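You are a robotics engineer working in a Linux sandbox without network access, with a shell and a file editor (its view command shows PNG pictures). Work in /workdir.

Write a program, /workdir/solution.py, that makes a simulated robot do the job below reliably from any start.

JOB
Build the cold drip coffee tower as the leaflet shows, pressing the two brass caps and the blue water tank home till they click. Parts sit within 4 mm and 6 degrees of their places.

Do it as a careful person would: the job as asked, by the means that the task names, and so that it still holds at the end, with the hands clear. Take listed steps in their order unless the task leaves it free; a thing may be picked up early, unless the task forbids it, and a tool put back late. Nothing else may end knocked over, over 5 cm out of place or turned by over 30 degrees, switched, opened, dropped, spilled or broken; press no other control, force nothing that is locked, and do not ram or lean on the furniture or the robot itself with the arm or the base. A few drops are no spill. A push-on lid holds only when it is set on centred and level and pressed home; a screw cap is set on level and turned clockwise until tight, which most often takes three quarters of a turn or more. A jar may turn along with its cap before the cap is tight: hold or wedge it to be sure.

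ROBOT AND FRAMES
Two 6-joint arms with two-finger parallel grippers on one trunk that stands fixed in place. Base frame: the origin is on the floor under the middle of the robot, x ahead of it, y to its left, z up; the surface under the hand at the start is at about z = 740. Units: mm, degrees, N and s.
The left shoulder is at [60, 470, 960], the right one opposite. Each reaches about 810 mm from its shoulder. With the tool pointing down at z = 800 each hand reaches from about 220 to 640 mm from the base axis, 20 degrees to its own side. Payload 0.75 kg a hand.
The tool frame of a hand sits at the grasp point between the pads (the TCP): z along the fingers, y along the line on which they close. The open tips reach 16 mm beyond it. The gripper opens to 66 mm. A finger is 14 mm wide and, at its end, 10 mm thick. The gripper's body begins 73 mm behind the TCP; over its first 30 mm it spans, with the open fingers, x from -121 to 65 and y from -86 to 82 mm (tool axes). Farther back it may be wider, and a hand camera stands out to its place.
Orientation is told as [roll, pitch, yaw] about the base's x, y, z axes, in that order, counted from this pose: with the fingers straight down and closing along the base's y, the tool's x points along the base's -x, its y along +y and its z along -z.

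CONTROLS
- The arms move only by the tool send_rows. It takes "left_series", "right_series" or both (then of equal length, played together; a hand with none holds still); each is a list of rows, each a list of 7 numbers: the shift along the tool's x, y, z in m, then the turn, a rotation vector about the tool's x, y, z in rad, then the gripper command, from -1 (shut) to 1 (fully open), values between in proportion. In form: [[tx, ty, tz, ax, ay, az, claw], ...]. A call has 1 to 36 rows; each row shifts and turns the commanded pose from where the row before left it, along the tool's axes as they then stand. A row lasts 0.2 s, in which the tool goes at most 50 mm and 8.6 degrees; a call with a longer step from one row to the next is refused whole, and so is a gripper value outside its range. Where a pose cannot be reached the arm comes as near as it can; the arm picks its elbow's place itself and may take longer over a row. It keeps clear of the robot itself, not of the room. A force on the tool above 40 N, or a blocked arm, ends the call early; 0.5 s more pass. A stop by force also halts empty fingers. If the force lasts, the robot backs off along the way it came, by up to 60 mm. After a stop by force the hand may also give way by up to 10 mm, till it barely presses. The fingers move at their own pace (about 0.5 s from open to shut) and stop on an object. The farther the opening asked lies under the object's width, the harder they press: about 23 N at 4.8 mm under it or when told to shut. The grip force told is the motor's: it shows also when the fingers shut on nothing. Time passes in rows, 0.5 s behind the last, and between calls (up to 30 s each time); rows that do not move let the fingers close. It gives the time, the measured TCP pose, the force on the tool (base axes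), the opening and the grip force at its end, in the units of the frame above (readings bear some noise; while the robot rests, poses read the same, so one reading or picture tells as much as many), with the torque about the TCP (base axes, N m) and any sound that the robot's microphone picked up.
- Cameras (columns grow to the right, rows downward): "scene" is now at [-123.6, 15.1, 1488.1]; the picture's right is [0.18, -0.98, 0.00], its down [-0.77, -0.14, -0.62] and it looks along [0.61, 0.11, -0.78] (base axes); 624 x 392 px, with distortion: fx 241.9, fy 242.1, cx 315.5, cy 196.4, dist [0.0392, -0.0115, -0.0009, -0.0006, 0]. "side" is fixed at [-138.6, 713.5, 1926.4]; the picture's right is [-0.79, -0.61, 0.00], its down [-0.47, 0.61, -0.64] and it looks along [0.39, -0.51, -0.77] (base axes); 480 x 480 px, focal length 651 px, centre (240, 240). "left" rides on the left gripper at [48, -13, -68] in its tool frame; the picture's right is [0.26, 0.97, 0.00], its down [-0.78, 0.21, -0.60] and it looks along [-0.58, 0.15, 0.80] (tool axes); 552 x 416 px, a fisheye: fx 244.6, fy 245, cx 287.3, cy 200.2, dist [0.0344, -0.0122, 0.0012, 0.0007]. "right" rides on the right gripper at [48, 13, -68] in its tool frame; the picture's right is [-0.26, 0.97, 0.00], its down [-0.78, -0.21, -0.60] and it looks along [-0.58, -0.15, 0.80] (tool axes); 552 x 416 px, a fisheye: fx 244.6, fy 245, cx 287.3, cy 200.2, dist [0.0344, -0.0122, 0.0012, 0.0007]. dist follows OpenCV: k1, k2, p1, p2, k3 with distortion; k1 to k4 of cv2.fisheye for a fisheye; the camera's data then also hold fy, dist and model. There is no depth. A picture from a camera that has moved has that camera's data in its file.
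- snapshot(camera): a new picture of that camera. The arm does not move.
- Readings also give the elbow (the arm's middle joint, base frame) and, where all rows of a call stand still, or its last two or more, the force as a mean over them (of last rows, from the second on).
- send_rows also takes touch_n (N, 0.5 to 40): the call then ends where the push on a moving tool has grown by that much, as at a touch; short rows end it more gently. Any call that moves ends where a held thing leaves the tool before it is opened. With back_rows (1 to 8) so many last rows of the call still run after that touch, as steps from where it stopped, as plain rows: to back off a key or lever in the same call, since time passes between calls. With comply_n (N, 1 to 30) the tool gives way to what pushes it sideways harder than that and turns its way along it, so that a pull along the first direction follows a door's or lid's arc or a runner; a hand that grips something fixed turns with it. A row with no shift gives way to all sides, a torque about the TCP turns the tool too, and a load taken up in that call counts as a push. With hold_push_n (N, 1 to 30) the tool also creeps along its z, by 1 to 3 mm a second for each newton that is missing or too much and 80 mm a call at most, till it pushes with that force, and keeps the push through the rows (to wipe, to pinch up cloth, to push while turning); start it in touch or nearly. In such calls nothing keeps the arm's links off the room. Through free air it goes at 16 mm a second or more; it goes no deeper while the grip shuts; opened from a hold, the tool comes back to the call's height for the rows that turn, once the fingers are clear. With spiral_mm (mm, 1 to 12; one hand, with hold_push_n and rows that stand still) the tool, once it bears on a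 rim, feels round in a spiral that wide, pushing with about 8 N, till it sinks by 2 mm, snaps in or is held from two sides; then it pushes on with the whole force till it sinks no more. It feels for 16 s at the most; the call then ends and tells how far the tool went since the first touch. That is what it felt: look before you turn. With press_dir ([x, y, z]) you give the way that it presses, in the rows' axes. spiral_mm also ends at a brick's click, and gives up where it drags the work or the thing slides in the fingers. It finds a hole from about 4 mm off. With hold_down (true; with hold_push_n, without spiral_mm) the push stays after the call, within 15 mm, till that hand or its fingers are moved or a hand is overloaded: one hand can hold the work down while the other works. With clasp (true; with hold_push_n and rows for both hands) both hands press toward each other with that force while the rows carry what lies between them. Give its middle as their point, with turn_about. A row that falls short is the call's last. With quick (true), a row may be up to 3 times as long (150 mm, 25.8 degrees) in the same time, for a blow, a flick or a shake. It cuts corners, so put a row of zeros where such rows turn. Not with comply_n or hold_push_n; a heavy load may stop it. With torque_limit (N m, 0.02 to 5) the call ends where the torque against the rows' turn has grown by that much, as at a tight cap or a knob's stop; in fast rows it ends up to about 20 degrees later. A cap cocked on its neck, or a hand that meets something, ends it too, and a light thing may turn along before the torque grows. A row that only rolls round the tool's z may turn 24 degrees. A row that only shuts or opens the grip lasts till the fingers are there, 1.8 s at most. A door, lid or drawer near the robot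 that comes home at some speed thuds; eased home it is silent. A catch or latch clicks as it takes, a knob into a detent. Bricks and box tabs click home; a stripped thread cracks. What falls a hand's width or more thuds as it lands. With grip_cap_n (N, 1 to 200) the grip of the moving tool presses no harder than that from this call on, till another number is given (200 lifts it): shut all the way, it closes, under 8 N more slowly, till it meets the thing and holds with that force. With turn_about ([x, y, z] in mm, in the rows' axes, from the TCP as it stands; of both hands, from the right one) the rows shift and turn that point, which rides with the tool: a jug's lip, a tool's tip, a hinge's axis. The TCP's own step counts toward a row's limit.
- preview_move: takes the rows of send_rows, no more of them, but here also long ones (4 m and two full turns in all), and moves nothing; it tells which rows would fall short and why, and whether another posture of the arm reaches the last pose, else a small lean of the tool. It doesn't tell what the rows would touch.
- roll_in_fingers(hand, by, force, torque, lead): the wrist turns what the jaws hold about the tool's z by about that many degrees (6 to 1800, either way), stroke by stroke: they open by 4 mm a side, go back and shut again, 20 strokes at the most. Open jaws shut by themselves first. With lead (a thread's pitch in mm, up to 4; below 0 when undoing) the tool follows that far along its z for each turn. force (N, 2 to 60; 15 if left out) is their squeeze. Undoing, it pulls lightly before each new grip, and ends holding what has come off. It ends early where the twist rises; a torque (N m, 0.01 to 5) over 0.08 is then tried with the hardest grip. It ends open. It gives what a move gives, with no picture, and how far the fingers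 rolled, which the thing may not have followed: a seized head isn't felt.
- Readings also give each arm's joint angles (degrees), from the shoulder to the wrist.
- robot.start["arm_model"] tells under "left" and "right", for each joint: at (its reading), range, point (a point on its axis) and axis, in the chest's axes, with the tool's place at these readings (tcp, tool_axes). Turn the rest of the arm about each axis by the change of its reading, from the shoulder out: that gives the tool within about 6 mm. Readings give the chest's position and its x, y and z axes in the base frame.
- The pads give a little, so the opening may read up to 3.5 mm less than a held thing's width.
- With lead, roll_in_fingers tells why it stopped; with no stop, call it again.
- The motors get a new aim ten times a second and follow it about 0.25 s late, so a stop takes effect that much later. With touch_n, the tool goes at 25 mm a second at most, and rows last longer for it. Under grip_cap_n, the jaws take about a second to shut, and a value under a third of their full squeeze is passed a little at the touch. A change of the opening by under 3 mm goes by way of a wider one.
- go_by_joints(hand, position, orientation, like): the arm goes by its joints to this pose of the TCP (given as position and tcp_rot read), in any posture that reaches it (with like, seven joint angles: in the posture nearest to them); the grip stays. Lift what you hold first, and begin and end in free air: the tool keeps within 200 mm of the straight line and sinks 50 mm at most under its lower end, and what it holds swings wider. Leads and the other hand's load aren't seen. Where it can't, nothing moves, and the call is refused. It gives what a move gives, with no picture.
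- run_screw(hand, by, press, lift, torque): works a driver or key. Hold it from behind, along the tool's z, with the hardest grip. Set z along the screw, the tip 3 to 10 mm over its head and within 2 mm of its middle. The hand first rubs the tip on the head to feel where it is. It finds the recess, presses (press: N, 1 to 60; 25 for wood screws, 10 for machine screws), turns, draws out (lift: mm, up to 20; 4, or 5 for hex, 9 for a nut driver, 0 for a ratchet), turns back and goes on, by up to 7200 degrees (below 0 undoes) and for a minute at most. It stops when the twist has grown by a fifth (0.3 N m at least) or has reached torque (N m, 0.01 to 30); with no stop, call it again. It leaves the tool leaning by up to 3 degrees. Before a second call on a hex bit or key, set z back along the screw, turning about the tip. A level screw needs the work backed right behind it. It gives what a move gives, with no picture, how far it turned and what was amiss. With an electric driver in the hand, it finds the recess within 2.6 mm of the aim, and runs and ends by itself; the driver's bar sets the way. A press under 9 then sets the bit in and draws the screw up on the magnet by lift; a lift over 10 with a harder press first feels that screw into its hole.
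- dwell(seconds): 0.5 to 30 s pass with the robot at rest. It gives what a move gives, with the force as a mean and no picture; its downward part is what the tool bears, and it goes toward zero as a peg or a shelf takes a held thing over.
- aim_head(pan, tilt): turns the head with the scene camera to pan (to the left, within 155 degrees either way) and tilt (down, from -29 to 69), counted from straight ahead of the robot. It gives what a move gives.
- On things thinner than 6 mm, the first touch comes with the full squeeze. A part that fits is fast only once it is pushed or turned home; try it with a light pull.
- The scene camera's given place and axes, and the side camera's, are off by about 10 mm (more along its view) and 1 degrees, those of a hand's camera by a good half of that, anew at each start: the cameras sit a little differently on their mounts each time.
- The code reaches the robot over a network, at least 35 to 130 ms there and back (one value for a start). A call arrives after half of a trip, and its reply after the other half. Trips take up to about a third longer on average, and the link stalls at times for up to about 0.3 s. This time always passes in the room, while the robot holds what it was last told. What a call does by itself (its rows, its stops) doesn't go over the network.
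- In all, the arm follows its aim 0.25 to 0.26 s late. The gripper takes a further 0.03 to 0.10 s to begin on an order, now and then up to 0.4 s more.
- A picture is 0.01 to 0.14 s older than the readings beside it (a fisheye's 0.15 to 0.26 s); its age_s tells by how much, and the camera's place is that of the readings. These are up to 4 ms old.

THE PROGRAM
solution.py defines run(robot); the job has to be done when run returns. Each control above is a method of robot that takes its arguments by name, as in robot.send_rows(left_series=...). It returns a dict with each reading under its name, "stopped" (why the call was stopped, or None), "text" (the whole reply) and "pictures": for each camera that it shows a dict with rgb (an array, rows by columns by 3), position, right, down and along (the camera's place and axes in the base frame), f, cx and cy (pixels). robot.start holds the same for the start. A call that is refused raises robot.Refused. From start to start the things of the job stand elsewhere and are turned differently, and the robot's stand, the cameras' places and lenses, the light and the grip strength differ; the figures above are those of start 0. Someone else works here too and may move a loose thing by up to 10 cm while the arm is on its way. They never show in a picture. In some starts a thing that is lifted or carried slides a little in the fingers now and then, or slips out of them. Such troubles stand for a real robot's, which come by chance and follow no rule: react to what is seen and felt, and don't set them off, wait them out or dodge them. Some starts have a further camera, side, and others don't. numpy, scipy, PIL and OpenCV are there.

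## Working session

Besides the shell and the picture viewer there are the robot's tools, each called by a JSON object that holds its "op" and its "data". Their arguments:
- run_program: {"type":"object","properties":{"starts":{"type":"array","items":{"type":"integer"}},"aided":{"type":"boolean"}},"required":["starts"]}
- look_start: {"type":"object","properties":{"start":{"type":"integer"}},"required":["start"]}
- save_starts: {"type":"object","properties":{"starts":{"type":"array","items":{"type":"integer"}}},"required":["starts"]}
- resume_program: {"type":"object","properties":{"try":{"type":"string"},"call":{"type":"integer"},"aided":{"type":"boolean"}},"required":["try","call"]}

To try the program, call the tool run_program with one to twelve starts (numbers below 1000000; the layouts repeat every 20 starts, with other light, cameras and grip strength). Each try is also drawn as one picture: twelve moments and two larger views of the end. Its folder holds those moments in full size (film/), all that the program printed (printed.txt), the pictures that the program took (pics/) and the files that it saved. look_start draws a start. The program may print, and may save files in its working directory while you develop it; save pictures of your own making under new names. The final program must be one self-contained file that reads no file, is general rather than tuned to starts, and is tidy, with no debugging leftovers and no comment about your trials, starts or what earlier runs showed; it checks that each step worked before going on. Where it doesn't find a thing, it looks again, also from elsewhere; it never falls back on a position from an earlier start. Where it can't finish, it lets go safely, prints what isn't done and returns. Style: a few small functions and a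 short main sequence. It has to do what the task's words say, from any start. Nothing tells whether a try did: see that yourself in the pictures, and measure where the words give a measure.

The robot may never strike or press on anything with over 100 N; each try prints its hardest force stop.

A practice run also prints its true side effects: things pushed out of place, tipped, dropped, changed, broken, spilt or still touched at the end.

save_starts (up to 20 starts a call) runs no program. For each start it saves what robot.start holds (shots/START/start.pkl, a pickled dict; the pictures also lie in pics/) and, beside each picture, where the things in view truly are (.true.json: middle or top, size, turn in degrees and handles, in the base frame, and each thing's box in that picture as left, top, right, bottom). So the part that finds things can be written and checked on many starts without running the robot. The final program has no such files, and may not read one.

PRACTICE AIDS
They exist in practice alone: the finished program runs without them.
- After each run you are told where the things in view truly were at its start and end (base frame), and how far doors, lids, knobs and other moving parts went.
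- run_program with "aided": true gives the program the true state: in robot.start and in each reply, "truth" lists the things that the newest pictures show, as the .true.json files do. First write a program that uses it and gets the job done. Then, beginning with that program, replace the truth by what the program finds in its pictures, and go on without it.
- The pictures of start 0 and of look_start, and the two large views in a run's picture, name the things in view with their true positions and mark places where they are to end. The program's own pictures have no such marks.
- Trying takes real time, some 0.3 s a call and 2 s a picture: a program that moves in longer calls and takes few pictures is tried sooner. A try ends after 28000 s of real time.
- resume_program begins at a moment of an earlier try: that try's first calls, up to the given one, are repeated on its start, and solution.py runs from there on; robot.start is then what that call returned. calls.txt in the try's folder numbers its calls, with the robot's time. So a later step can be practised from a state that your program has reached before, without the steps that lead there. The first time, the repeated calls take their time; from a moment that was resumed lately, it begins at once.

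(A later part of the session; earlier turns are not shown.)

```bash
cd /workdir && cat src/25_find.py src/40_bench.py
```

```text
# ---------------------------------------------------------------- finding things

SPOTS = np.float32(np.stack(np.meshgrid(np.arange(200, 800, 4), np.arange(-640, 600, 4), TABLE, indexing="ij"), -1)[:, :, 0])


class View:
    """A picture from a known place: its colours told against the table's, and which pixels are not yet spoken for."""

    def __init__(self, picture, camera, screens):
        self.picture, self.back = picture, inverse(camera)
        self.free = np.uint8(picture.shows(np.tensordot([1j, 1], np.indices(picture.rgb.shape[:2]), 1)))
        for shape, pose in screens:
            self.cover(shape, pose)
        red, green, blue = cv2.split(np.log(cv2.GaussianBlur(np.float32(picture.rgb), (0, 0), 0.7) + 6))
        tints = np.dstack([red - green, blue - green, green])
        pixels, free = self.project(SPOTS)
        seen = pick(tints, pixels)[free] if free.any() else tints.reshape(-1, 3)
        tints -= np.median(seen[np.argsort(norm((seen - np.median(seen, 0)) * [5, 5, 1], axis=1))[:len(seen) // 2 + 1]], 0)
        self.tints = [np.float16(tint) for tint in cv2.split(tints)]
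        tinted = np.clip(norm(tints * [8, 8, 2], axis=-1) - 0.5, 0, 0.5)
        self.busy = np.float32(np.maximum(norm(picture.grain(), axis=-1) / 127, tinted))

    def cover(self, shape, pose):
        for hull in shape.hulls:
            points = apply(self.back @ pose, hull.skin(20))
            points = points[points[:, 2] > 0.2 * norm(points, axis=1)]
            if len(points):
                outline = cv2.convexHull(np.int32(pairs(self.picture.project(points)).round()))
                cv2.fillConvexPoly(self.free, outline, 0)
                cv2.polylines(self.free, [outline], True, 0, 4)

    def project(self, points):
        """Pixels for points in the base frame, and whether they are free and near enough to tell."""
        points = apply(np.float32(self.back), points)
        pixels = self.picture.project(points)
        return pixels, (pick(self.free, pixels) > 0) & (norm(points, axis=-1) < 480)


def hue(colour, view):
    """For each pixel, from 0 to 1: whether its tints are that colour's."""
    unlike = sum(((np.float32(tint) - usual) / leeway) ** 2 for tint, usual, leeway in zip(view.tints, *colour))
    return 1 / (1 + unlike / 6) ** 2


def from_above(views, images, height):
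    """The mean of what some images, one for each view, show at every spot."""
    total, count = 0, 0.3
    for view, image in zip(views, images):
        pixels, free = view.project(SPOTS + np.float32(UP * height))
        total, count = total + free * pick(image, pixels), count + free
    return np.float32(total / count)


def table_top(views):
    """The least and the greatest x and y of the table."""
    bare = from_above(views, [np.uint8(cv2.blur(view.busy, (9, 9)) < 0.12) for view in views], 0) > 0.5
    bare = SPOTS[cv2.morphologyEx(np.uint8(bare), cv2.MORPH_OPEN, np.ones((13, 13))) > 0][:, :2]
    return bare.min(0) - 8, bare.max(0) + 8


def within(table, places, margin=0):
    return ((places[..., :2] > table[0] + margin) & (places[..., :2] < table[1] - margin)).all(-1)


def chances(kind, views):
    """For each spot, how much the views show of the kind's colour there, and how little of bare table."""
    height = max(kind.lifts) + 8
    colour = from_above(views, [view.hue for view in views], height)
    clutter = from_above(views, [cv2.blur(view.busy * view.free, (17, 17)) for view in views], height)
    return cv2.blur(colour, (5, 5)) * clutter ** 2 + 1e-12


@cache
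def sketches(kind):
    """Points inside a kind; and points on its outline, with their directions, from every side in steps of 15 degrees."""
    inside = np.vstack([hull.middle + 0.8 * (hull.skin(kind.size / 8) - hull.middle) for hull in kind.shape.hulls])
    outlines = np.zeros((24, 12, 2, 48, 3), np.float32)
    for i, j in np.ndindex(24, 12):
        eye = kind.middle + (200 + kind.size) * (turn(2, i * 15 * DEG) @ turn(1, (j + 0.5) * 15 * DEG))[:3, 2]
        lines = np.array(kind.shape.outline(eye, kind.size / 30))
        behind = hidden(lines[0], eye, kind.shape, -0.2)
        lines = lines[:, behind == behind.all()]
        outlines[i, j] = lines[:, np.linspace(0, lines.shape[1] - 1, 48).astype(int)]
    return np.float32(inside[RANDOM.choice(len(inside), 24)]), outlines


def likeness(kind, poses, views, blur):
    """How well the views bear out a kind at each pose: by its edges, and by its colour."""
    inside, outlines = sketches(kind)
    total, weight = np.zeros((2, len(poses))), np.full((2, len(poses)), 0.3)
    for view in views:
        picture, local = view.picture, np.float32(view.back @ poses)
        middles = apply(local, kind.middle)
        near = np.flatnonzero((norm(middles, axis=1) < 450 + kind.size / 2) & (middles[:, 2] > 0.4 * norm(middles, axis=1)))
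        if not len(near):
            continue
        local, trust = local[near], np.minimum((200 + kind.size / 2) / norm(middles[near], axis=1), 1) ** 2
        x, y, z = -np.einsum("nji,nj->in", local[:, :3, :3], middles[near])
        bearing, dip = np.arctan2(y, x) / DEG, np.arctan2(np.hypot(x, y), z) / DEG
        lines = outlines[np.int32(bearing / 15 + 24.5) % 24, np.int32(dip / 15.001)]
        edge, normals = picture.lines(apply(local, lines[:, 0]), apply(local * np.float32([1, 1, 1, 0]), lines[:, 1]))
        face = picture.project(apply(local, inside))
        for k, (pixels, values) in enumerate([(edge, picture.support(edge, normals, blur)), (face, pick(view.hue, face))]):
            free = pick(view.free, pixels)
            total[k, near] += trust * (values * free).mean(1)
            weight[k, near] += trust * free.mean(1)
    return total / weight


def rest_tilts(kind):
    """The tilts at which a round kind can lie once it has toppled."""
    hull = ConvexHull(kind.corners[:, ::2])
    wide = norm(np.diff(hull.points[hull.simplices], axis=1)[:, 0], axis=1) > 7
    tilts = np.unique(np.abs(np.arctan2(hull.equations[wide, 0], -hull.equations[wide, 1])).round(2))
    return tilts[tilts > 0]


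def laid(kind, guesses):
    """Poses for rows of: x and y of the middle, height of the lowest point above the table, turn and tilt."""
    x, y, lift, yaw, tilt = guesses.T
    poses = turn(2, yaw) @ turn(1, tilt) @ shift(*-kind.middle)
    return shift(x, y, TABLE + lift - (poses[:, 2, :3] @ kind.corners.T + poses[:, 2, 3:]).min(1)) @ poses


def sift(kind, tilts, views, table, obstacles, count):
    """Tries a kind at many likely spots on the table, clear of the obstacles, and refines the best."""
    def merit(guesses, blur):
        poses = laid(kind, guesses)
        edges, colour = likeness(kind, poses, views, blur)
        overlap = np.maximum(-gaps(apply(poses, sketches(kind)[0]), obstacles) - blur, 0)
        return (1 + 0.4 * blur) * edges + 0.7 * np.tanh(2.5 * colour) - 0.2 * overlap + within(table, guesses)

    def best_around(places, scatter, blur):
        guesses = np.c_[places[:, :2] + RANDOM.normal(0, scatter, (count, 2)), RANDOM.choice(kind.lifts, count),
                        RANDOM.uniform(0, 2 * np.pi, count), RANDOM.choice(tilts, count)]
        guesses = guesses[np.argsort(-merit(guesses, blur + kind.size // 80))]
        cells = np.c_[guesses[:, :2] // 25, guesses[:, 4], guesses[:, 3] // 0.8 * (any(tilts) or not kind.round)]
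        return guesses[np.sort(np.unique(cells, axis=0, return_index=True)[1])]

    odds = np.float64(chances(kind, views)[within(table, SPOTS)])
    guesses = best_around(RANDOM.choice(SPOTS[within(table, SPOTS)], count, p=odds / odds.sum()), 2, 3)
    places = guesses[np.sort(np.unique(guesses[:, :2] // 25, axis=0, return_index=True)[1])]
    guesses = np.vstack([places[:15], best_around(places[(RANDOM.geometric(0.15, count) - 1) % len(places)], 7, 2)])
    for share, stride, blur in ((100, 4, 2), (60, 3, 2), (36, 2.5, 1), (24, 2, 1), (16, 1.5, 1), (10, 1, 0), (5, 0.5, 0)):
        guesses, angle = guesses[:share * count // 8000], min(2 / kind.size, 0.05)
        steps = RANDOM.normal(size=(len(guesses), 600 // share + 25, 5)) * [1, 1, 0, angle, angle * any(tilts)]
        steps[:, 0] = 0
        trials = guesses[:, None] + steps * stride * (1 + kind.size / 300)
        merits = merit(trials.reshape(-1, 5), blur).reshape(len(guesses), -1)
        guesses = trials[np.arange(len(guesses)), merits.argmax(1)][np.argsort(-merits.max(1))]
    return laid(kind, guesses[:1])[0]


def filling(kind, pose, views):
    """How many more pixels within the kind's outline have its colour, or that of a brass pin, than not."""
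    total = 0
    for view in views:
        free = view.free.copy()
        view.cover(kind.shape, pose)
        total, view.free = total + ((free - view.free) * (np.maximum(view.hue, hue(BRASS, view)) - 0.25)).sum(), free
    return total


def right_end_up(kind, pose, views):
    """A thing on its side looks much the same end for end: unless it is a plain tube, its colour tells the way round."""
    _, low, _, high = kind.barrel
    if high - low == kind.height:
        return pose
    return max(pose, pose @ shift(0, 0, low + high) @ turn(1, np.pi), key=lambda pose: filling(kind, pose, views))


def find(kind, views, table, obstacles):
    """The likeliest pose of a kind, and how well the views bear it out. It takes more to believe that it has toppled."""
    for view in views:
        view.hue = hue(kind.tint, view)
    poses = [sift(kind, [0.0], views, table, obstacles, 3000 if kind.round else 8000)]
    if kind.round and likeness(kind, poses[0][None], views, 0)[0, 0] < 0.55:
        poses.append(sift(kind, rest_tilts(kind), views, table, obstacles, 8000))
    edges, colour = likeness(kind, np.array(poses), views, 0)
    odds = np.interp([lean_of(pose) / DEG for pose in poses], [0, 10, 30, 110, 140], [1, 0.5, 0.93, 0.93, 0.8])
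    scores = edges * np.tanh(4 * colour) * odds
    pose = poses[scores.argmax()]
    return right_end_up(kind, pose, views) if abs(pose[2, 2]) < 0.25 else pose, scores.max()
# ---------------------------------------------------------------- the robot and what it knows

# Poses of the left hand that show its half of the table (x, y, z, tilt and turn in degrees); the right hand mirrors them.
LOOKOUTS = np.array([(430, 60, 970, 0, -45), (300, 130, 970, -15, -35), (320, 130, 950, 45, -60), (450, 250, 970, -10, -25),
                     (540, 90, 970, 25, -35), (560, 300, 980, 15, -15), (480, 440, 970, 5, 0), (320, 400, 970, -15, -10)])


class Thing(Node):
    def __init__(self, belief, kind):
        super().__init__(belief)
        self.kind, self.placed, self.lost, self.grasped_at = kind, False, False, None

    def lay(self, pose):
        """Takes the thing to lie loose at about this pose."""
        self.put(None, pose)
        self.waver(2.5)
        self.lost = False

    @property
    def in_hand(self):
        return self.parent is not None and not isinstance(self.parent, Thing)

    def may_be_at(self, pose, points):
        """Whether to believe a fit of so many points. Only a held thing can sink; one in the tower must be well in view."""
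        before, after = apply(np.array([self.pose(), pose]), self.kind.corners)[..., 2].min(1)
        return self.in_hand or (after > before - 8 and (self.parent is None or points >= 130))

    def leeway(self, mm):
        """The root of a covariance for the ways the thing can move: between the fingertips, in the tower or on the table."""
        pose, spin = self.pose(), 0 if self.kind.round else 0.4
        if self.in_hand:
            about, moves = self.parent.pose() @ shift(2, 0, 16 - self.kind.depth), spread((1, 0.25, 1), (0.3, 1.2, 0.3))
        elif self.parent or lean_of(pose) > 3 * DEG or pose[2, 3] > TABLE + 18:
            about, moves = pose @ shift(*self.kind.middle), spread(1, (1.2, 1.2, spin))
        else:
            about, moves = shift(*pose[:3, 3]), spread((1, 1, 0.1), (0.05, 0.05, spin))
        return adjoint(inverse(pose) @ about) * moves * mm

    def waver(self, mm):
        self.belief.fade(self.slot, 1, self.leeway(mm))

    def grasp(self, arm):
        """The fingers have shut on the thing, which centres it between them."""
        self.grasped_at = arm.hand.pose()
        self.put(arm.hand, self.pose())
        self.local = shift(0, -apply(self.local, [0, 0, self.kind.pinch])[1], 0) @ self.local
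        self.waver(1.5)

    def rest(self, parent, pose, mm, degrees):
        """Takes the thing to stand within about so far of a pose, in the tower or (with no parent) on the table."""
        self.put(parent, pose)
        self.shake(mm, degrees)
        self.lost = False

    def shake(self, mm, degrees):
        self.loosen(spread((mm, mm, 0.5 * mm), (degrees, degrees, 0 if self.kind.round else 0.4 * mm)))


class Bench:
    def __init__(self, robot):
        self.link, self.belief, self.things, self.base = Link(robot), Belief(), [], None
        self.arms = self.link.arms = [Arm(self.link, name, self.belief) for name in ("left", "right")]
        self.table = SPOTS[0, 0, :2], SPOTS[-1, -1, :2]
        for arm in self.arms:
            self.learn_mounting(arm)

    def learn_mounting(self, arm):
        """Learns how the camera sits on the hand, by the best of several fits of the fingers in its picture."""
        shape, given, root = fingers(arm.opening), inverse(arm.camera.local), adjoint(arm.camera.local) * MOUNTING
        guesses = [given @ twist(root @ draw) for draw in RANDOM.normal(size=(10, 6))]
        fits = [track(arm.picture, shape, given, root @ root.T, [], guess, 20) for guess in guesses]
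        self.measure(arm, arm.hand, shape, [], guess=arm.camera.pose() @ max(fits, key=lambda fit: fit.support).pose, reach=2)

    def other(self, arm):
        return self.arms[arm is self.arms[0]]

    def held(self, arm):
        return [thing for thing in self.things if thing.parent is arm.hand]

    def holder(self, thing):
        return next(arm for arm in self.arms if thing.parent is arm.hand)

    def loose_parts(self):
        return [thing for thing in self.things if thing.kind not in FIXTURES and not thing.placed]

    def obstacles(self, *without):
        return [(thing.kind.shape, thing.pose()) for thing in self.things if thing not in without and not thing.lost]

    def screens(self, thing):
        """The things that may hide a thing."""
        return self.obstacles(thing, *(other for other in self.things if other.kind.clear))

    def measure(self, arm, node, shape, screens, leeway=None, guess=None, reach=15):
        """Seeks a shape in the arm's last picture, where it is expected or else within a leeway, and corrects the belief."""
        pose, back = node.pose(), inverse(arm.camera.pose())
        slopes = adjoint(inverse(pose)) @ (node.slopes() - arm.camera.slopes())
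        cov, screens = slopes @ self.belief.cov @ slopes.T, [(screen, back @ place) for screen, place in screens]
        fit = track(arm.picture, shape, back @ pose, cov, screens, None if guess is None else back @ guess, reach)
        if leeway is not None and fit.support < 0.8:
            wide = track(arm.picture, shape, back @ pose, cov + leeway @ leeway.T, screens, reach=50)
            better = wide.support > max(fit.support + 0.1, 0.48) and wide.evidence > 1.2 * fit.evidence + 5
            if better and node.may_be_at(arm.camera.pose() @ wide.pose, wide.count):
                self.belief.fade(node.slot, 1, leeway)
                fit = wide
        if fit.good:
            self.belief.fuse(slopes, fit.information, fit.pull)
        return fit

    def look(self, arm, focus=None):
        """Takes a picture and measures all things near the camera. Returns the fit of the focus, which may have moved."""
        arm.picture, fits, others = self.link.picture(arm.name), {}, arm.jaws() + self.other(arm).body()
        for thing in sorted(self.things, key=lambda thing: thing is focus):
            to = (inverse(arm.camera.pose()) @ thing.pose())[:3, 3]
            if norm(to) < 450 and to[2] > 0 and not thing.lost and thing.kind not in FIXTURES:
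                leeway = thing.leeway(8) if thing is focus and thing.parent is not self.other(arm).hand else None
                fits[thing] = self.measure(arm, thing, thing.kind.shape, others + self.screens(thing), leeway)
        return fits.get(focus, Fit())

    def travel(self, arm, pose, onward=None):
        if not arm.anchored:
            arm.anchor()
        held = self.held(arm)
        load = np.vstack([np.zeros((0, 3))] + [apply(t.local, hull.skin(10)) for t in held for hull in t.kind.shape.hulls])
        path = plan_route(arm, pose, load, self.obstacles(*held) + self.other(arm).body(), 17 if onward is None else -3)
        arm.follow(path)
        if onward is not None:
            arm.anchor()
            arm.poise(pose, onward)

    def park(self, arm):
        home = shift(*arm.shoulder) @ shift(260, 0, 90) @ TOOL_DOWN
        if norm((home - arm.hand.pose())[:3, 3]) > 40:
            self.travel(arm, home)

    def watch(self, arm, thing, poses, span, eyes, busy=()):
        """Brings the arm's camera to where it would see the thing at some poses, clear of the busy shapes."""
        points = np.vstack([apply(pose, hull.skin(20)) for pose in poses for hull in thing.kind.shape.hulls])
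        arm.grip, obstacles = OPEN, self.obstacles() + self.other(arm).body() + list(busy)
        self.travel(arm, plan_view(arm, points, span, obstacles, self.other(arm).body() + self.screens(thing), eyes))

    def tour(self, arm, scatter):
        """Takes the arm round those of its lookouts that it can get to, and yields after a look from each."""
        side, arm.grip = 1 if arm.name == "left" else -1, OPEN
        self.park(self.other(arm))
        for x, y, z, tilt, yaw in LOOKOUTS + scatter * RANDOM.uniform(-1, 1, LOOKOUTS.shape) * [40, 40, 0, 10, 25]:
            with suppress(Trouble):
                self.travel(arm, shift(x, side * y, z) @ turn(2, side * yaw * DEG) @ turn(1, -tilt * DEG) @ TOOL_DOWN)
                self.look(arm)
                yield

    def view(self, arm):
        return View(arm.picture, arm.camera.pose(), arm.jaws() + self.other(arm).body() + self.obstacles())

    def calibrate(self, arm):
        """Finds the tower's base with an arm whose errors are not yet known."""
        base = self.base
        base.lost = True
        for scatter in (0, 1, 1):
            for _ in self.tour(arm, scatter):
                view = View(arm.picture, arm.camera.pose(), arm.jaws())
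                rough = view.back @ find(BASE, [view], self.table, [])[0]
                jaws = [(shape, view.back @ pose) for shape, pose in arm.jaws()]
                fit = track(arm.picture, BASE.shape, rough, np.diag(spread(10, 4) ** 2), jaws, reach=20)
                if fit.support < 0.7 or fit.count < 200:
                    continue
                pose = arm.camera.pose() @ fit.pose
                if arm is self.arms[0]:
                    base.put(None, shift(*pose[:2, 3], TABLE) @ turn(2, yaw_of(pose)))
                    base.loosen(spread((30, 30, 0.2), (0.05, 0.05, 8)))
                guess = max(pose @ spins(BASE), key=lambda pose: pose[:3, 0] @ base.pose()[:3, 0])
                base.lost = not self.measure(arm, base, BASE.shape, arm.jaws(), guess=guess, reach=3).good
                if not base.lost:
                    return
        raise Trouble("the base is nowhere to be seen")

    def list_things(self, views):
        """Finds each thing in the views. Returns those that need a closer look."""
        doubtful = []
        for kind in PARTS:
            pose, edges = find(kind, views, self.table, self.obstacles())
            thing = Thing(self.belief, kind)
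            thing.lay(pose)
            self.things.append(thing)
            thing.lost = edges < kind.faint
            if kind not in FIXTURES and (edges < 1.3 * kind.faint or lean_of(pose) > 0):
                doubtful.append(thing)
            for view in views if not thing.lost else ():
                view.cover(kind.shape, pose)
        return doubtful

    def set_on_holders(self):
        """Raises each post or shelf that seems to stand inside the rack or the rails."""
        holders = self.obstacles(*(thing for thing in self.things if thing.kind not in (RACK, RAILS)))
        for thing in self.loose_parts():
            pose = thing.pose()
            if lean_of(pose) == 0 and gaps(apply(pose, thing.kind.shape.hulls[0].skin(5))[None], holders) < -3:
                thing.local[2, 3] = TABLE + max(thing.kind.lifts)

    def survey(self):
        """Calibrates both arms on the base, finds all the other things, and goes round once more to measure them."""
        self.base, shots = Thing(self.belief, BASE), []
        self.base.placed, self.things = True, [self.base]
        for arm in self.arms:
            self.calibrate(arm)
            shots += [(self.view(arm), self.base.pose()) for _ in self.tour(arm, 0)]
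        for view, base in shots:
            view.back = view.back @ base @ inverse(self.base.pose())
        views = [view for view, _ in shots]
        self.table = table_top(views)
        doubtful = self.list_things(views)
        self.set_on_holders()
        for thing in self.loose_parts():
            thing.waver(4)
        for arm in reversed(self.arms):
            list(self.tour(arm, 0))
        for thing in doubtful:
            pose, lost = thing.pose(), thing.lost
            try:
                self.search(thing)
            except Trouble:
                thing.lay(pose)
                thing.lost = lost

    def close_views(self, thing, span):
        """Views, from several sides, of where a thing is thought to be."""
        views, eyes = [], []
        near, far = sorted(self.arms, key=lambda arm: norm(arm.shoulder - thing.pose()[:3, 3]))
        for arm in (near, near, far):
            with suppress(Trouble):
                self.park(self.other(arm))
                self.watch(arm, thing, [thing.pose()], span, eyes)
                self.look(arm)
                views.append(self.view(arm))
                eyes.append(arm.camera.pose()[:3, 3])
        return views

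    def search(self, thing):
        """Finds a thing anew: near where it was, else all over the table, and makes sure of it from close by."""
        kind, thing.lost, views, toured = thing.kind, True, [], False
        for _ in range(5):
            before = apply(thing.pose(), kind.middle)
            views = views[-19:] + self.close_views(thing, min(6 * kind.size, 250))
            pose, edges = find(kind, views, self.table, self.obstacles())
            if edges < kind.faint:
                views += [self.view(arm) for arm in self.arms for _ in self.tour(arm, toured)]
                toured, (pose, edges) = True, find(kind, views, self.table, self.obstacles())
            elif norm(apply(pose, kind.middle) - before) < 50:
                return thing.lay(pose)
            thing.put(None, pose)
        raise Trouble(f"the {kind.name} is nowhere to be seen")
```

```bash
cd /workdir && cat src/50_job.py
```

```text
# ---------------------------------------------------------------- building the tower

# The leaflet's order: the part, its foot's height above the table, what it rests on, and how far along the base.
STEPS = [(BEAKER, 20, BASE, 0), (DARK_POST, 20, BASE, 72), (DARK_POST, 20, BASE, -72), (DARK_SHELF, 112, DARK_POST, 0),
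         (FUNNEL, 103, DARK_SHELF, 0), (FILTER, 126, FUNNEL, 0), (DISH, 156, FUNNEL, 0),
         (PALE_POST, 121, DARK_POST, 72), (PALE_POST, 121, DARK_POST, -72), (PALE_SHELF, 201, PALE_POST, 0),
         (CAP, 210, PALE_POST, 72), (CAP, 210, PALE_POST, -72), (NOZZLE, 191, PALE_SHELF, 0), (TANK, 215, NOZZLE, 0),
         (LID, 280, TANK, 0)]


class Site:
    """A part's place in the tower, on one support or across two, as they are now believed to stand."""

    def __init__(self, bench, kind, height, under, along):
        self.height, self.along, self.drop = height, along, 21 if kind is FILTER else 0
        self.supports = [thing for thing in bench.things if thing.kind is under and thing.placed
                         and along * (inverse(bench.base.pose()) @ thing.pose())[0, 3] > -100]

    def points(self):
        return np.array([apply(thing.pose(), [0 if thing.kind.round else self.along, 0, TABLE + self.height - thing.pose()[2, 3]])
                         for thing in self.supports])

    def pose(self):
        points = self.points()
        return shift(*np.mean(points, 0)) @ turn(2, np.arctan2(*(points[-1] - points[0])[1::-1]))


def around(bench, thing):
    """What the hand must keep clear of while it handles a thing; it may reach into the funnel with the filter."""
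    funnels = [other for other in bench.things if other.kind is FUNNEL and other.placed and thing.kind is FILTER]
    return bench.obstacles(thing, *funnels)


def has_hold(arm, kind):
    return arm.grip == 0 and abs(arm.opening + 1 - kind.width) < 3.5


def come_over(bench, thing, carry):
    """Lines the open hand up above a thing, and returns the pose for gripping it."""
    arm, planned = carry.arm, thing.pose() @ carry.grip
    for _ in range(5):
        thing.waver(1)
        thing.lost = not bench.look(arm, thing).good
        grasp = thing.pose() @ carry.grip
        if thing.lost or norm((grasp - planned)[:3, 3]) > 12:
            raise Trouble("it is not where it was")
        miss = untwist(inverse(arm.hand.pose()) @ raised(thing.kind, grasp))
        if abs(miss[1]) < 1 and norm(miss[:3]) < 2.5 and norm(miss[3:]) < 1.2 * DEG:
            break
        arm.poise(raised(thing.kind, grasp), grasp)
    return grasp


def grip(bench, thing, carry):
    arm, kind = carry.arm, thing.kind
    bench.park(bench.other(arm))
    arm.grip, grasp = room_for(kind), thing.pose() @ carry.grip
    bench.travel(arm, raised(kind, grasp), grasp)
    for leeway in (4, 4.5, 5):
        path = arm.line(come_over(bench, thing, carry), 6)
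        arm.follow(path)
        arm.learn(path[-1])
        bench.look(arm, thing)
        grasp = thing.pose() @ carry.grip
        if norm((grasp - arm.hand.pose())[:3, 3]) < leeway:
            break
        arm.lift(kind)
        arm.poise(raised(kind, grasp), grasp)
    else:
        raise Trouble("the hand did not come down on it")
    arm.set_grip(0)
    thing.lost = not has_hold(arm, kind)
    if thing.lost:
        raise Trouble("the fingers did not get hold of it")
    thing.grasp(arm)


def take(bench, thing, carry):
    grip(bench, thing, carry)
    carry.arm.lift(thing.kind)
    bench.look(carry.arm, thing)


def press_home(arm, heard):
    """Presses a little harder each time, till a new click or till the thing must be home."""
    for _ in range(9):
        if arm.link.clicked(heard) or arm.force[2] > 22 or norm(arm.force) > 30:
            return
        arm.send(arm.lean_on(-2.5 * UP))


def best_spin(bench, thing, place):
    """The turn about its own axis with which a held thing is best left at a place."""
    costs, turns = carry_costs(bench.holder(thing), thing.kind, place, inverse(thing.local)[None], around(bench, thing), closer=3)
    if not np.isfinite(costs[0]):
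        raise Trouble("the hand has no room there")
    return turns[0]


class Setting:
    """Sets a held thing into a site or on a spot, lets go of it and checks that it sits there."""

    def __init__(self, bench, thing, goal):
        self.bench, self.thing, self.kind, self.goal = bench, thing, thing.kind, goal
        self.arm = bench.holder(thing)
        self.watcher, self.snaps = bench.other(self.arm), self.kind in (CAP, TANK) and goal.supports
        self.spin, self.aside, self.lead, self.heard = np.eye(4), np.eye(4), 0, len(bench.link.sounds)
        self.spin = best_spin(bench, thing, self.place())
        self.pivot = shift(*self.arm.shoulder) @ turn(2, self.arm.solve(self.place() @ inverse(thing.local))[0])
        self.lever, _, level = (inverse(self.pivot) @ self.place())[:3, 3]
        self.swings = abs(level) < 35  # level with the shoulder, that joint alone moves the thing straight up and down

    def place(self):
        """Where the thing is aimed at. A shelf whose posts stand too near or too far apart favours its leading end."""
        spare = norm(np.diff(self.goal.points(), axis=0)) - 144 if self.lead else 0
        return shift(0, 0, self.goal.drop) @ self.goal.pose() @ self.spin @ self.aside @ shift(self.lead * spare / 2, 0, 0)

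    def rise(self, height):
        """The move that takes the thing from its place to a height on its way in."""
        plumb = self.kind.entry / 2 if self.swings else height
        return self.pivot @ turn(1, (plumb - height) / self.lever) @ inverse(self.pivot) @ shift(0, 0, plumb)

    def hand(self, height):
        return self.rise(height) @ self.place() @ inverse(self.thing.local)

    def off(self):
        """The thing's height above its place, and how it lies off its way in."""
        height = (self.thing.pose() - self.place())[2, 3]
        return shift(0, 0, height) @ inverse(self.rise(height) @ self.place()) @ self.thing.pose()

    def glance(self, slack=0.4):
        if not has_hold(self.arm, self.kind):
            raise Trouble("it has slipped out")
        self.thing.waver(slack)
        self.bench.look(self.arm, self.thing)

    def sight(self, doubt=0):
        """Looks with both cameras. With some doubt of the holder's, the other one counts for more."""
        self.glance()
        self.thing.waver(doubt)
        self.bench.look(self.watcher, self.thing)

    def change_view(self, doubt=0):
        """Takes the other hand's camera round to look across the last line of sight."""
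        poses = [shift(0, 0, height) @ self.place() for height in (0, self.kind.entry + 10)]
        busy = [(PALM, self.hand(0)), (PALM, raised(self.kind, self.hand(0)))]
        with suppress(Trouble):
            self.bench.watch(self.watcher, self.thing, poses, 130, [self.eye], busy)
        self.eye = self.watcher.camera.pose()[:3, 3]
        self.sight(doubt)

    def unsettle(self):
        """Allows for a touch that has moved the supports and the hand."""
        self.arm.hand.loosen(spread(0.7, 0.1))
        for support in self.goal.supports:
            if support is not self.bench.base:
                support.shake(0.4, 0.1)

    def holes(self):
        return np.outer([1, -1], [0 if self.kind.round else 72, 0, 0])

    def ends(self):
        """How far the thing's two ends are from their places."""
        return apply(self.off(), self.holes()) - self.holes()

    def misfit(self):
        """By how much the thing would miss the mouth of its place, if it went straight down."""
        return norm(self.ends()[:, :2], axis=1).max() + max(lean_of(self.off()) / DEG - 1, 0)

    def clicked(self):
        return self.bench.link.clicked(self.heard)

    def line_up(self):
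        hover = self.kind.entry + (9 if self.swings else 5)
        for _ in range(4):
            for _ in range(3):
                if self.misfit() < (1.8 if self.swings else 0.7) and abs(self.off()[2, 3] - hover) < 4:
                    break
                self.arm.poise(self.hand(hover), shift(0, 0, -hover) @ self.hand(hover))
                if self.swings:
                    self.arm.ease()
            if self.swings:
                self.refine()
            self.sight()
            if self.misfit() < (0.6 if self.lead else 0.9):
                return

    def refine(self):
        for _ in range(6):
            if norm(self.ends()[:, :2], axis=1).max() < (0.45 if self.lead else 0.6):
                return
            self.arm.nudge(apply(self.thing.pose(), self.holes()), -self.ends() @ self.place()[:3, :3].T)

    def lower(self, height):
        fall = self.off()[2, 3] - height
        if self.swings:
            self.arm.swing(fall / self.lever)
        else:
            self.arm.follow(self.arm.line(shift(0, 0, -fall) @ self.arm.hand.pose(), 2.5))

    def enter(self, deeper):
        """Tries the thing gently in the mouth of its place."""
        self.lower(max(self.kind.entry - 8, 5 if self.snaps else -2) - deeper)
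        self.glance()
        return self.ends()[:, 2].max() < self.kind.entry - 3

    def seat(self):
        self.lower(-3)
        if self.snaps:
            press_home(self.arm, self.heard)
        self.glance(1.5 if self.lead else 0.8)
        return self.ends()[:, 2].max() < (4 if self.goal.supports else 8) or self.clicked()

    def work_in(self):
        """Where only one end of a shelf has passed its post's ledge, eases the other, lines it up and lowers it again."""
        for _ in range(2):
            if not self.lead or self.ends()[:, 2].min() > 5:
                return False
            self.lead = np.sign(self.ends()[:, 2] @ [1, -1])
            self.lower(self.off()[2, 3] + 4)
            self.arm.relax()
            self.unsettle()
            self.sight()
            self.refine()
            if self.seat():
                return True
        return False

    def insert(self):
        """Lines the thing up and lowers it. Where it catches on a rim, lifts it out and tries a little to one side."""
        for attempt in range(12):
            aside = 0.3 * np.sqrt(max(attempt - 1, 0)) * np.exp(2.4j * attempt)
            self.aside = shift(aside.real, aside.imag, 0)
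            self.lead = 0.7 * (-1) ** attempt if self.kind is PALE_SHELF and self.goal.supports else 0
            self.line_up()
            if self.enter(min(attempt, 3) * 0.7) and (self.seat() or self.work_in()):
                return
            self.lower(self.kind.entry + 15)
            self.unsettle()
            self.change_view(doubt=3)
        raise Trouble("it does not go in")

    def let_go(self):
        bench, arm, thing = self.bench, self.arm, self.thing
        arm.relax()
        arm.set_grip(self.kind.width + 5 if self.kind is FILTER else room_for(self.kind))
        seated = shift(0, 0, -self.goal.drop - self.off()[2, 3]) @ thing.pose()
        thing.rest(bench.base if self.goal.supports else None, seated, 1.5, 0.9)
        arm.lift(self.kind)

    def check(self):
        bench, thing = self.bench, self.thing
        near = bench.look(self.arm, thing)
        far = bench.look(self.watcher, thing if near.support < 0.65 else None)
        thing.lost = not (self.clicked() or near.good or far.good)
        if thing.lost:
            raise Trouble("it did not stay there")
        if self.goal.supports:
            askew = self.misfit() > 7 or lean_of(thing.pose()) > (2 if self.kind is LID else 4) * DEG
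            if not self.clicked() and (askew or abs(self.off()[2, 3] + self.goal.drop) > 3 + 0.3 * self.kind.entry):
                raise Trouble("it does not sit right")
            thing.rest(bench.base, self.goal.pose() @ self.spin, 0.7, 0.2)
            thing.placed = True

    def fell_in(self):
        """After a slip over the tower, looks from above and from the side whether the thing has fallen into its place."""
        bench, arm, thing, hand = self.bench, self.arm, self.thing, self.hand(0)
        if not self.goal.supports or norm(self.off()[:2, 3]) > 100:
            return False
        arm.set_grip(room_for(self.kind))
        thing.rest(bench.base, self.goal.pose() @ self.spin, 2, 1.5)
        arm.lift(self.kind)
        bench.travel(arm, raised(self.kind, hand), hand)
        thing.lost = bench.look(arm, thing).support < self.kind.faint + 0.2
        if thing.lost or self.snaps:
            return self.clicked()
        bench.watch(self.watcher, thing, [thing.pose()], 130, [arm.camera.pose()[:3, 3]])
        return bench.look(self.watcher, thing).support > 0.3 and np.abs(self.ends()[:, 2] + self.goal.drop).max() < 3

    def approach(self):
        self.unsettle()
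        self.bench.travel(self.arm, self.hand(self.kind.entry + 25), self.hand(0))
        self.thing.waver(1)
        self.eye = self.arm.camera.pose()[:3, 3]
        for _ in range(1 if self.kind.round or not self.goal.supports else 2):
            self.change_view()

    def run(self):
        try:
            self.approach()
            self.insert()
            self.let_go()
        except Trouble:
            if not self.thing.in_hand or has_hold(self.arm, self.kind) or not self.fell_in():
                raise
        self.check()


def leave_at(bench, thing, hand):
    """Lowers the hand to a pose, and there lets go of the thing that it holds."""
    arm, kind = bench.holder(thing), thing.kind
    bench.travel(arm, raised(kind, hand), hand)
    bench.look(arm, thing)
    arm.follow(arm.line(hand, 3))
    arm.relax()
    arm.set_grip(room_for(kind))
    thing.lay(hand @ thing.local)
    arm.lift(kind)


def lay_down(bench, thing, pose):
    """Leaves a held thing on the table in any attitude."""
    arm = bench.holder(thing)
    leave_at(bench, thing, pose @ best_spin(bench, thing, pose) @ inverse(thing.local))
    thing.lost = not bench.look(arm, thing).good


def put_aside(bench, thing):
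    """Stands a held thing on a free spot, or else leaves it where it was taken."""
    for drop, spot in product((0, 5), free_spots(bench.arms, thing.kind, bench.table, bench.obstacles(thing))):
        try:
            setting = Setting(bench, thing, Spot(spot.place, drop))
        except Trouble:
            continue
        return setting.run()
    leave_at(bench, thing, shift(0, 0, 2) @ thing.grasped_at)
    thing.lost = True


def recover(bench, thing, arm):
    """After a mishap: gets the hand clear and empty."""
    for _ in range(4):
        try:
            if not (thing.parent is arm.hand and has_hold(arm, thing.kind)):
                arm.set_grip(max(room_for(thing.kind), arm.grip))
                if thing.parent is arm.hand:
                    thing.put(None, shift(*thing.pose()[:2, 3], TABLE))
                    thing.lost = True
            with suppress(Trouble):
                arm.lift(thing.kind)
            if thing.parent is arm.hand:
                bench.look(arm, thing)
                bench.park(bench.other(arm))
                put_aside(bench, thing)
            return
        except Trouble as mishap:
            print(f"{thing.kind.name}: {mishap}")
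    raise Trouble(f"the {thing.kind.name} could not be put down")


def bring(bench, things, plan):
    """Carries one of some like things as plan(thing) says, starting over after each mishap. Returns the thing."""
    for attempt, margin in enumerate((4, 4, 4, 4, 2, 2, 0, 0)):
        for arm in bench.arms:
            arm.margin = margin
        for thing in things:
            if thing.lost:
                bench.search(thing)
        thing, carry = min(((thing, plan(thing)) for thing in things), key=lambda pair: pair[1].cost)
        if not carry.arm or (attempt == 2 and thing.parent is None):
            uncover(bench, thing)
            continue
        try:
            take(bench, thing, carry)
            if lean_of(carry.goal.pose()) > 45 * DEG:
                lay_down(bench, thing, carry.goal.pose())
            else:
                Setting(bench, thing, carry.goal).run()
            return thing
        except Trouble as mishap:
            print(f"{thing.kind.name}: {mishap}")
            recover(bench, thing, carry.arm)
    raise Trouble(f"the {things[0].kind.name} could not be brought to its place")


def fit_part(bench, kind, site):
    def plan(thing):
        direct = plan_carry(bench.arms, kind, thing.pose(), site, around(bench, thing))
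        if direct.cost < 14:
            return direct
        relay = plan_relay(bench.arms, kind, thing.pose(), site, bench.table, around(bench, thing))
        relay.cost += 10
        return cheapest([direct, relay])

    things = [thing for thing in bench.things if thing.kind is kind and not thing.placed]
    for _ in range(4):
        things = [bring(bench, things, plan)]
        if things[0].placed:
            return
    raise Trouble(f"the {kind.name} could not be brought to its place")


def press_again(bench, thing):
    """Grips a part where it sits in the tower, and presses it home."""
    pose = thing.pose()
    carry = plan_carry(bench.arms, thing.kind, pose, Spot(pose), around(bench, thing))
    if not carry.arm:
        raise Trouble("it is out of reach")
    try:
        grip(bench, thing, carry)
        press_home(carry.arm, len(bench.link.sounds))
    finally:
        carry.arm.relax()
        carry.arm.set_grip(room_for(thing.kind))
        thing.rest(bench.base, pose, 0.7, 0.2)
        carry.arm.lift(thing.kind)


def count_clicks(bench):
    """Where a click is missing, or a part was heard to pop off, presses all that must click once more."""
    things, sounds = [thing for thing in bench.things if thing.placed and thing.kind in (CAP, TANK)], bench.link.sounds
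    if sounds.count("snap") - sounds.count("pop") >= len(things):
        return
    for thing in things:
        try:
            press_again(bench, thing)
        except Trouble as mishap:
            print(f"A {thing.kind.name} may not be home: {mishap}.")
    sounds[:] = ["snap"] * len(things)


def grip_cost(bench, thing, obstacles):
    holds, costs = grips(thing.kind, apply(thing.pose(), [0, 0, thing.kind.pinch])[2] - TABLE)
    return min((costs + carry_costs(arm, thing.kind, thing.pose(), holds, obstacles)[0]).min() for arm in bench.arms)


def foreseen(bench, thing):
    """The obstacles, with the tower as it will stand by the time a thing is needed."""
    needed = max(k for k, step in enumerate(STEPS) if step[0] is thing.kind)
    tower = [(kind.shape, bench.base.pose() @ shift(along, 0, height)) for kind, height, _, along in STEPS[:needed]]
    return bench.obstacles(thing) + tower


def move_aside(bench, thing):
    """Stands a loose part on a free spot, if that can be done."""
    def plan(thing):
        return cheapest(plan_carry(bench.arms, thing.kind, thing.pose(), spot, bench.obstacles(thing))
                        for spot in free_spots(bench.arms, thing.kind, bench.table, foreseen(bench, thing)))

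    try:
        bring(bench, [thing], plan)
    except Trouble:
        if thing.in_hand:
            raise


def uncover(bench, thing):
    """Moves aside the loose part that keeps the hands from a thing. If there is none, the thing must be sought anew."""
    near = [other for other in bench.loose_parts() if other is not thing and norm((other.pose() - thing.pose())[:3, 3]) < 200]
    costs = [grip_cost(bench, thing, bench.obstacles(thing, other)) + grip_cost(bench, other, bench.obstacles(other))
             for other in near]
    if np.isfinite(costs).any() and grip_cost(bench, thing, bench.obstacles(thing)) > min(costs):
        move_aside(bench, near[np.argmin(costs)])
    else:
        thing.lost = True


def make_room(bench):
    """Moves aside each part that the tower will have put out of the hands' reach by the time it is needed."""
    for thing in bench.loose_parts():
        if thing.kind not in (BEAKER, DARK_POST, DARK_SHELF):
            now, then = (grip_cost(bench, thing, obstacles) for obstacles in (bench.obstacles(thing), foreseen(bench, thing)))
            if then > now + 4:
                move_aside(bench, thing)


def leave(bench):
    """Puts down whatever is still held, and takes both hands clear."""
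    for arm in bench.arms:
        for thing in bench.held(arm):
            with suppress(Trouble):
                recover(bench, thing, arm)
    for arm in bench.arms * 2:
        with suppress(Trouble):
            bench.park(arm)


def run(robot):
    bench, steps = Bench(robot), list(STEPS)
    try:
        bench.survey()
        make_room(bench)
        while steps:
            fit_part(bench, steps[0][0], Site(bench, *steps[0]))
            steps.pop(0)
            count_clicks(bench)
    except (Trouble, ArithmeticError, ValueError) as trouble:
        print(f"Not done: {', '.join(step[0].name for step in steps)} ({trouble}).")
    leave(bench)
```

```bash
cd /workdir && cat dev/x_lay.py; cat dev/h.py; cat dev/s_h.py; ls runs | tail -30
```

```text
"hook: lays the beaker and a dark post on their sides, forgets them, and builds the first steps"
import sys,os,re,random; sys.path[:0]=['/workdir/dev','/workdir']
import h
from h import *
G.stop=700
N=int((re.findall(r'start(\d+)',os.getcwd()) or [0])[-1]); R=random.Random(N)
def topple(b,t):
    k=t.kind; radius,low,_,high=k.barrel; lying=shift(0,0,radius)@turn(1,np.pi/2)@shift(0,0,-k.pinch)
    for attempt in range(2):
        spots=[Spot(s.place@turn(2,y*DEG)@lying) for s in free_spots(b.arms,k,b.table,b.obstacles(t))[:3] for y in range(0,360,45)]; R.shuffle(spots)
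        for s in spots:
            c=plan_carry(b.arms,replace(k,tilt=80),t.pose(),s,b.obstacles(t))
            if c.cost<14:
                main.take(b,t,c); main.lay_down(b,t,s.pose()); log(f'TOPPLED {k.name} {s.pose()[:3,3]} axis {s.pose()[:3,2]}',True); t.lost=True; return
        log(f'no topple {k.name}',True); return
def job(robot):
    b=Bench(robot); b.survey()
    try:
        topple(b,[t for t in b.things if t.kind is BEAKER][0]); main.fit_part(b,BEAKER,Site(b,*STEPS[0]))
        log('RESULT beaker'+vs([t for t in b.things if t.kind is BEAKER][0]),True)
        posts=[t for t in b.things if t.kind is DARK_POST]; topple(b,posts[0]); 
        if posts[0].lost: b.search(posts[0])
        for s in STEPS[1:3]: main.fit_part(b,DARK_POST,Site(b,*s))
        b.look(b.arms[0]); log('RESULT posts'+''.join(vs(t) for t in posts),True)
    except Trouble as e: log(f'PRINT Not done {e}',True)
    main.leave(b)
wrapf(Bench,'search',None,lambda r,b,t:log(f'axis {t.pose()[:3,2]}',lean_of(t.pose())>.5))
wrapf(main,'uncover',lambda b,t:log(f'UNCOVER {t.kind.name}',True))
def run(robot): h.run(robot,job)
"dev harness: runs main.run with logging only (truth, if there, is used for the log alone)"
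import os; os.environ['OPENBLAS_NUM_THREADS']='1'
import sys,pickle,time,re,traceback,cProfile,resource; sys.path[:0]=['/workdir/dev','/workdir']
import main
from main import *
np.set_printoptions(precision=1,suppress=True,linewidth=220)
KINDS={k.name:k for k in [BASE]+PARTS}
def kname(n):
    w=n.split()
    if w[1]=='tower' and w[0] in('dark','pale'): return w[0]+' '+w[2]
    return 'filter' if 'filter' in n else w[-1]
PROFILE=False
class G: start=None; stop=9999; notes=[]; ev=[]; depth=0; pics=[]; npk=0; n=0; truth=[]; looks=[]; known={}; f=None; bench=None; t=0
def log(s,ev=False):
    if G.f is None: G.f=open('detail.txt','w')
    s=re.sub(r'\[ +','[',re.sub(r' +',' ',s)).replace(' ]',']'); G.f.write(('* ' if ev else '')+f'c{G.n} {s}\n'); G.f.flush()
main.print=lambda s:log('PRINT '+s,True)
class Rec:
    def __init__(s,robot): s.robot=robot; s.start=robot.start; s.Refused=robot.Refused
    def __getattr__(s,n):
        f=getattr(s.robot,n)
        def g(**kw):
            if G.n>=G.stop: raise SystemExit
            r=f(**kw); G.n+=1; G.t=r['text'].split('t: ')[1].split()[0] if 't: ' in r['text'] else G.t
            if n=='snapshot': keep_pic(r['pictures'][kw['camera']])
            if n=='snapshot': G.truth=r.get('truth',[]); watch_truth()
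            for l in r['text'].split('\n'):
                if not re.match(r'(t:|hardest press|stops so far|left_|right_|chest|head pan|taken|(left|right) joints allow)',l): log('TEXT '+l[:150],'snap' not in l)
            return r
        return g
def watch_truth():
    held=[t.kind.name for t in (G.bench.things if G.bench else []) if t.parent and not isinstance(t.parent,Thing)]
    for t in G.truth:
        k=kname(t['name']); L=G.known.setdefault(k,[]); c=np.array(t['centre']); d=[norm(c-p) for p in L]
        if len(L)<(2 if 'post' in k or k=='cap' else 1) and min(d,default=99)>8: L.append(c); continue
        i=int(np.argmin(d))
        if d[i]>4 and k not in held and k!=getattr(G,'just',None): log(f'MOVED {k} {L[i]} -> {c} tilt {t["tilt"]}',True)
        if d[i]>4 and len(L)>1 and k in held:
            h=[x for x in G.bench.things if x.kind.name==k and x.parent and not isinstance(x.parent,Thing)]; i=getattr(G,'hi',i) if getattr(G,'hk',None) is h[0] else i; G.hi,G.hk=i,h[0]
        L[i]=c
    G.just=held[0] if held else None
def true_of(th):
    c=apply(th.pose(),[0,0,th.kind.height/2]); T=[t for t in G.truth if kname(t['name'])==th.kind.name]
    return min(T,key=lambda t:norm(t['centre']-c)) if T else None
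def vs(th):
    t=true_of(th)
    return f" e{apply(th.pose(),[0,0,th.kind.height/2])-t['centre']} lean {lean_of(th.pose())/DEG:.1f}/{t['tilt']} foot {t['foot_top_z'][0]-740:.0f}" if t else ''
_look=Bench.look
def look(b,arm,focus=None):
    G.bench=b; G.notes=[]; before=arm.camera.pose(); p0=focus.pose() if focus else None; G.sup={}; fit=_look(b,arm,focus); d=untwist(inverse(before)@arm.camera.pose())
    fr=sys._getframe(1)
    while fr.f_code.co_name in('g','sight','glance','<listcomp>'): fr=fr.f_back
    S=fr.f_locals.get('self'); S=S if isinstance(S,Setting) else None; s=f'L{len(G.looks)} {fr.f_code.co_name} {arm.name[0]} j{norm(d[:3]):.1f}/{norm(d[3:])/DEG:.1f}'; ev=False
    if focus:
        u=untwist(inverse(p0)@focus.pose()); s+=f' {focus.kind.name} {fit.support:.2f}/{fit.count} d{norm(u[:3]):.1f}/{norm(u[3:5])/DEG:.1f}'+vs(focus); ev=norm(u[:3])>9
        if S: s+=f' off {S.off()[:3,3]} mis {S.misfit():.1f}'
        elif 'carry' in fr.f_locals: u=untwist(inverse(arm.hand.pose())@focus.pose()@fr.f_locals['carry'].grip); s+=f' rel {u[:3]} {u[3:]/DEG}'
        s+=f' op {arm.opening} F{np.round(arm.force)}' if arm.opening<64 else ''
    else: s+=' '+' '.join(f'{t.kind.name[0]}{t.kind.name[-3:]}:{f.support:.2f}' for t,f in G.sup.items() if f.count>20)
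    log(s,ev)
    G.looks.append(dict(notes=G.notes,h=arm.name,n=G.n,cam=arm.camera.pose(),hand=arm.hand.pose(),opening=arm.opening,truth=G.truth,fn=fr.f_code.co_name,q=arm.q,read=arm.read,ways=arm.ways.copy(),command=arm.command.copy(),force=arm.force,
        focus=b.things.index(focus) if focus else None,things=[(t.kind.name,t.pose(),G.sup[t].support if t in G.sup else None,t.parent is arm.hand,t.placed,t.lost) for t in b.things]))
    return fit
Bench.look=look
_measure=Bench.measure
def measure(b,arm,node,*a,**k):
    fit=_measure(b,arm,node,*a,**k)
    if isinstance(node,Thing) and hasattr(G,'sup'): G.sup[node]=fit
    return fit
Bench.measure=measure
def wrapf(owner,name,before=None,after=None):
    f=getattr(owner,name)
    def g(*a,**k):
        if before: before(*a)
        r=f(*a,**k)
        if after: after(r,*a)
        return r
    setattr(owner,name,g)
def tilt_of(P): return np.arccos(-P[2,2])/DEG
wrapf(main,'fit_part',lambda b,k,s:log(f'== {k.name} t{G.t} cpu{time.process_time():.0f}'))
wrapf(main,'take',lambda b,t,c:log(f'take {t.kind.name} {c.arm.name} cost {c.cost:.1f} {"RELAY" if isinstance(c.goal,Spot) else ""} at {t.pose()[:3,3]} lean {lean_of(t.pose())/DEG:.0f} hand tilt {tilt_of(t.pose()@c.grip):.0f}/{tilt_of(c.grip):.0f}'))
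wrapf(main,'find',None,lambda r,k,v,*a:log(f'find {k.name} {r[1]:.2f} {apply(r[0],k.middle)} tilt {lean_of(r[0])/DEG:.0f} views {len(v)}'))
wrapf(Bench,'search',lambda b,t:log(f'search {t.kind.name}'),lambda r,b,t:log(f'found {t.kind.name}'+vs(t),True))
def errors(b,tag):
    def e(t): c=apply(t.pose(),[0,0,t.kind.height/2]); return min((c-p for p in G.known.get(t.kind.name,[c*9])),key=norm)
    e0=e(b.base)*[1,1,0]; E=np.array([norm(e(t)-e0) for t in b.loose_parts()]); log(f'{tag} base {e0} errors {E.round().astype(int)}',E.max()>15 and tag=='SURVEY')
wrapf(Bench,'set_on_holders',lambda b:errors(b,'FOUND'),lambda r,b:errors(b,'RAISED'))
wrapf(Bench,'survey',None,lambda r,b:errors(b,'SURVEY'))
wrapf(main,'leave',lambda b:log('leave '+', '.join(f'{a.name} {a.offset/DEG}' for a in b.arms)))
def keep_pic(p,flush=False):
    if p is not None: G.pics.append(dict({k:v for k,v in p.items() if k!='rgb'},jpg=cv2.imencode('.jpg',np.ascontiguousarray(p['rgb'][...,::-1]),[cv2.IMWRITE_JPEG_QUALITY,95,cv2.IMWRITE_JPEG_SAMPLING_FACTOR,cv2.IMWRITE_JPEG_SAMPLING_FACTOR_444])[1]))
    if len(G.pics)==100 or flush: pickle.dump(G.pics,open(f'shots{G.npk}.pkl','wb')); G.npk+=1; G.pics=[]
def idx(n): return None if n is None else n.parent.name if isinstance(n.parent,Arm) else n.slot.start//6
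def event(owner,name,args):
    f=getattr(owner,name)
    def g(s,*a,**k):
        if not G.depth: G.ev.append((name,)+args(s,*a,**k))
        elif name=='note': G.notes.append((name,)+args(s,*a,**k))
        G.depth+=1
        try: return f(s,*a,**k)
        finally: G.depth-=1
    setattr(owner,name,g)
event(Arm,'note',lambda s,r:(s.name,{k:v for k,v in r.items() if k.startswith(s.name+'_')},s.ways.copy(),getattr(s,'command',np.zeros(6)).copy(),s.grip))
event(Bench,'look',lambda s,arm,focus=None:(arm.name,idx(focus),len(G.looks),[(idx(t),t.kind.name,t.lost,t.placed) for t in s.things]))
event(Bench,'measure',lambda s,arm,node,*a,guess=None,**k:(arm.name,idx(node),None if guess is None else inverse(arm.camera.pose())@guess))
for n in('waver','shake'): event(Thing,n,lambda s,*mm:(idx(s),*mm))
event(Thing,'grasp',lambda s,arm:(idx(s),arm.name))
event(Thing,'lay',lambda s,pose:(idx(s),pose,G.bench.base.pose()))
event(Thing,'rest',lambda s,parent,pose,*mm:(idx(s),idx(parent),pose,mm,s.pose(),G.bench.base.pose()))
event(Thing,'put',lambda s,parent,pose:(idx(s),idx(parent),pose))
event(Thing,'loosen',lambda s,dev:(idx(s),dev))
class P(pickle.Pickler):
    def persistent_id(s,o): return o.name if isinstance(o,Kind) else 'link' if isinstance(o,Link) else 'pic' if isinstance(o,Picture) else None
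def checkpoint(b,what,obj=None):
    with open(f'ck{G.n}_{what}.pkl','wb') as f: P(f).dump((b,obj))
def restore(robot,path):
    link=Link(robot)
    class U(pickle.Unpickler):
        def persistent_load(s,i): return link if i=='link' else None if i=='pic' else KINDS[i]
    b,obj=U(open(path,"rb")).load(); link.arms=b.arms; G.bench=b
    for a in b.arms:
        a.margin=4
        if hasattr(robot,"snapshot"): a.picture=link.picture(a.name)
    return b,obj
wrapf(main,'fit_part',lambda b,k,s:checkpoint(b,k.name.replace(' ','')))
wrapf(Setting,'insert',lambda s:s.kind in(PALE_SHELF,CAP,TANK,FILTER) and checkpoint(s.bench,'enter'+s.kind.name.replace(' ',''),s))
def finish(b):
    steps=STEPS[sum(t.placed for t in b.things)-1:]
    try:
        while steps: main.fit_part(b,steps[0][0],Site(b,*steps[0])); steps=steps[1:]
    except Trouble as t: log(f'PRINT Not done {t}',True)
    main.leave(b)
def run(robot,job=None):
    t0=time.time(); cv2.setNumThreads(1); pr=cProfile.Profile()
    import ctypes
        for n in('scipy_openblas_set_num_threads64_','scipy_openblas_set_num_threads','openblas_set_num_threads'):
            if hasattr(ctypes.CDLL(l),n): getattr(ctypes.CDLL(l),n)(1)
    if PROFILE: pr.enable()
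    try: (job or main.run)(Rec(robot))
    except SystemExit: pass
    except Exception: log('CRASH '+traceback.format_exc()[-900:],True)
    log(f'END looks {len(G.looks)} t{G.t} wall {time.time()-t0:.0f} cpu {time.process_time():.0f} mem {resource.getrusage(0).ru_maxrss//1000}',True); PROFILE and pr.dump_stats('prof.out'); pickle.dump(G.looks,open('log.pkl','wb')); keep_pic(None,True)
    pickle.dump(dict(ev=G.ev,start=dict(robot.start,pictures={h:robot.start['pictures'].get(h) for h in('left','right')})),open('events.pkl','wb'))
import sys; sys.path[:0]=['/workdir/dev','/workdir']
from h import run,G
G.stop=1400
055_start480
055_start481
055_start482
055_start483
055_start484
055_start485
055_start486
055_start487
055_start488
055_start489
055_start490
055_start491
056_start492
056_start493
056_start494
056_start495
056_start496
056_start497
056_start498
056_start499
056_start500
056_start501
056_start502
056_start503
057_start504
057_start505
057_start506
057_start507
057_start508
057_start509
```

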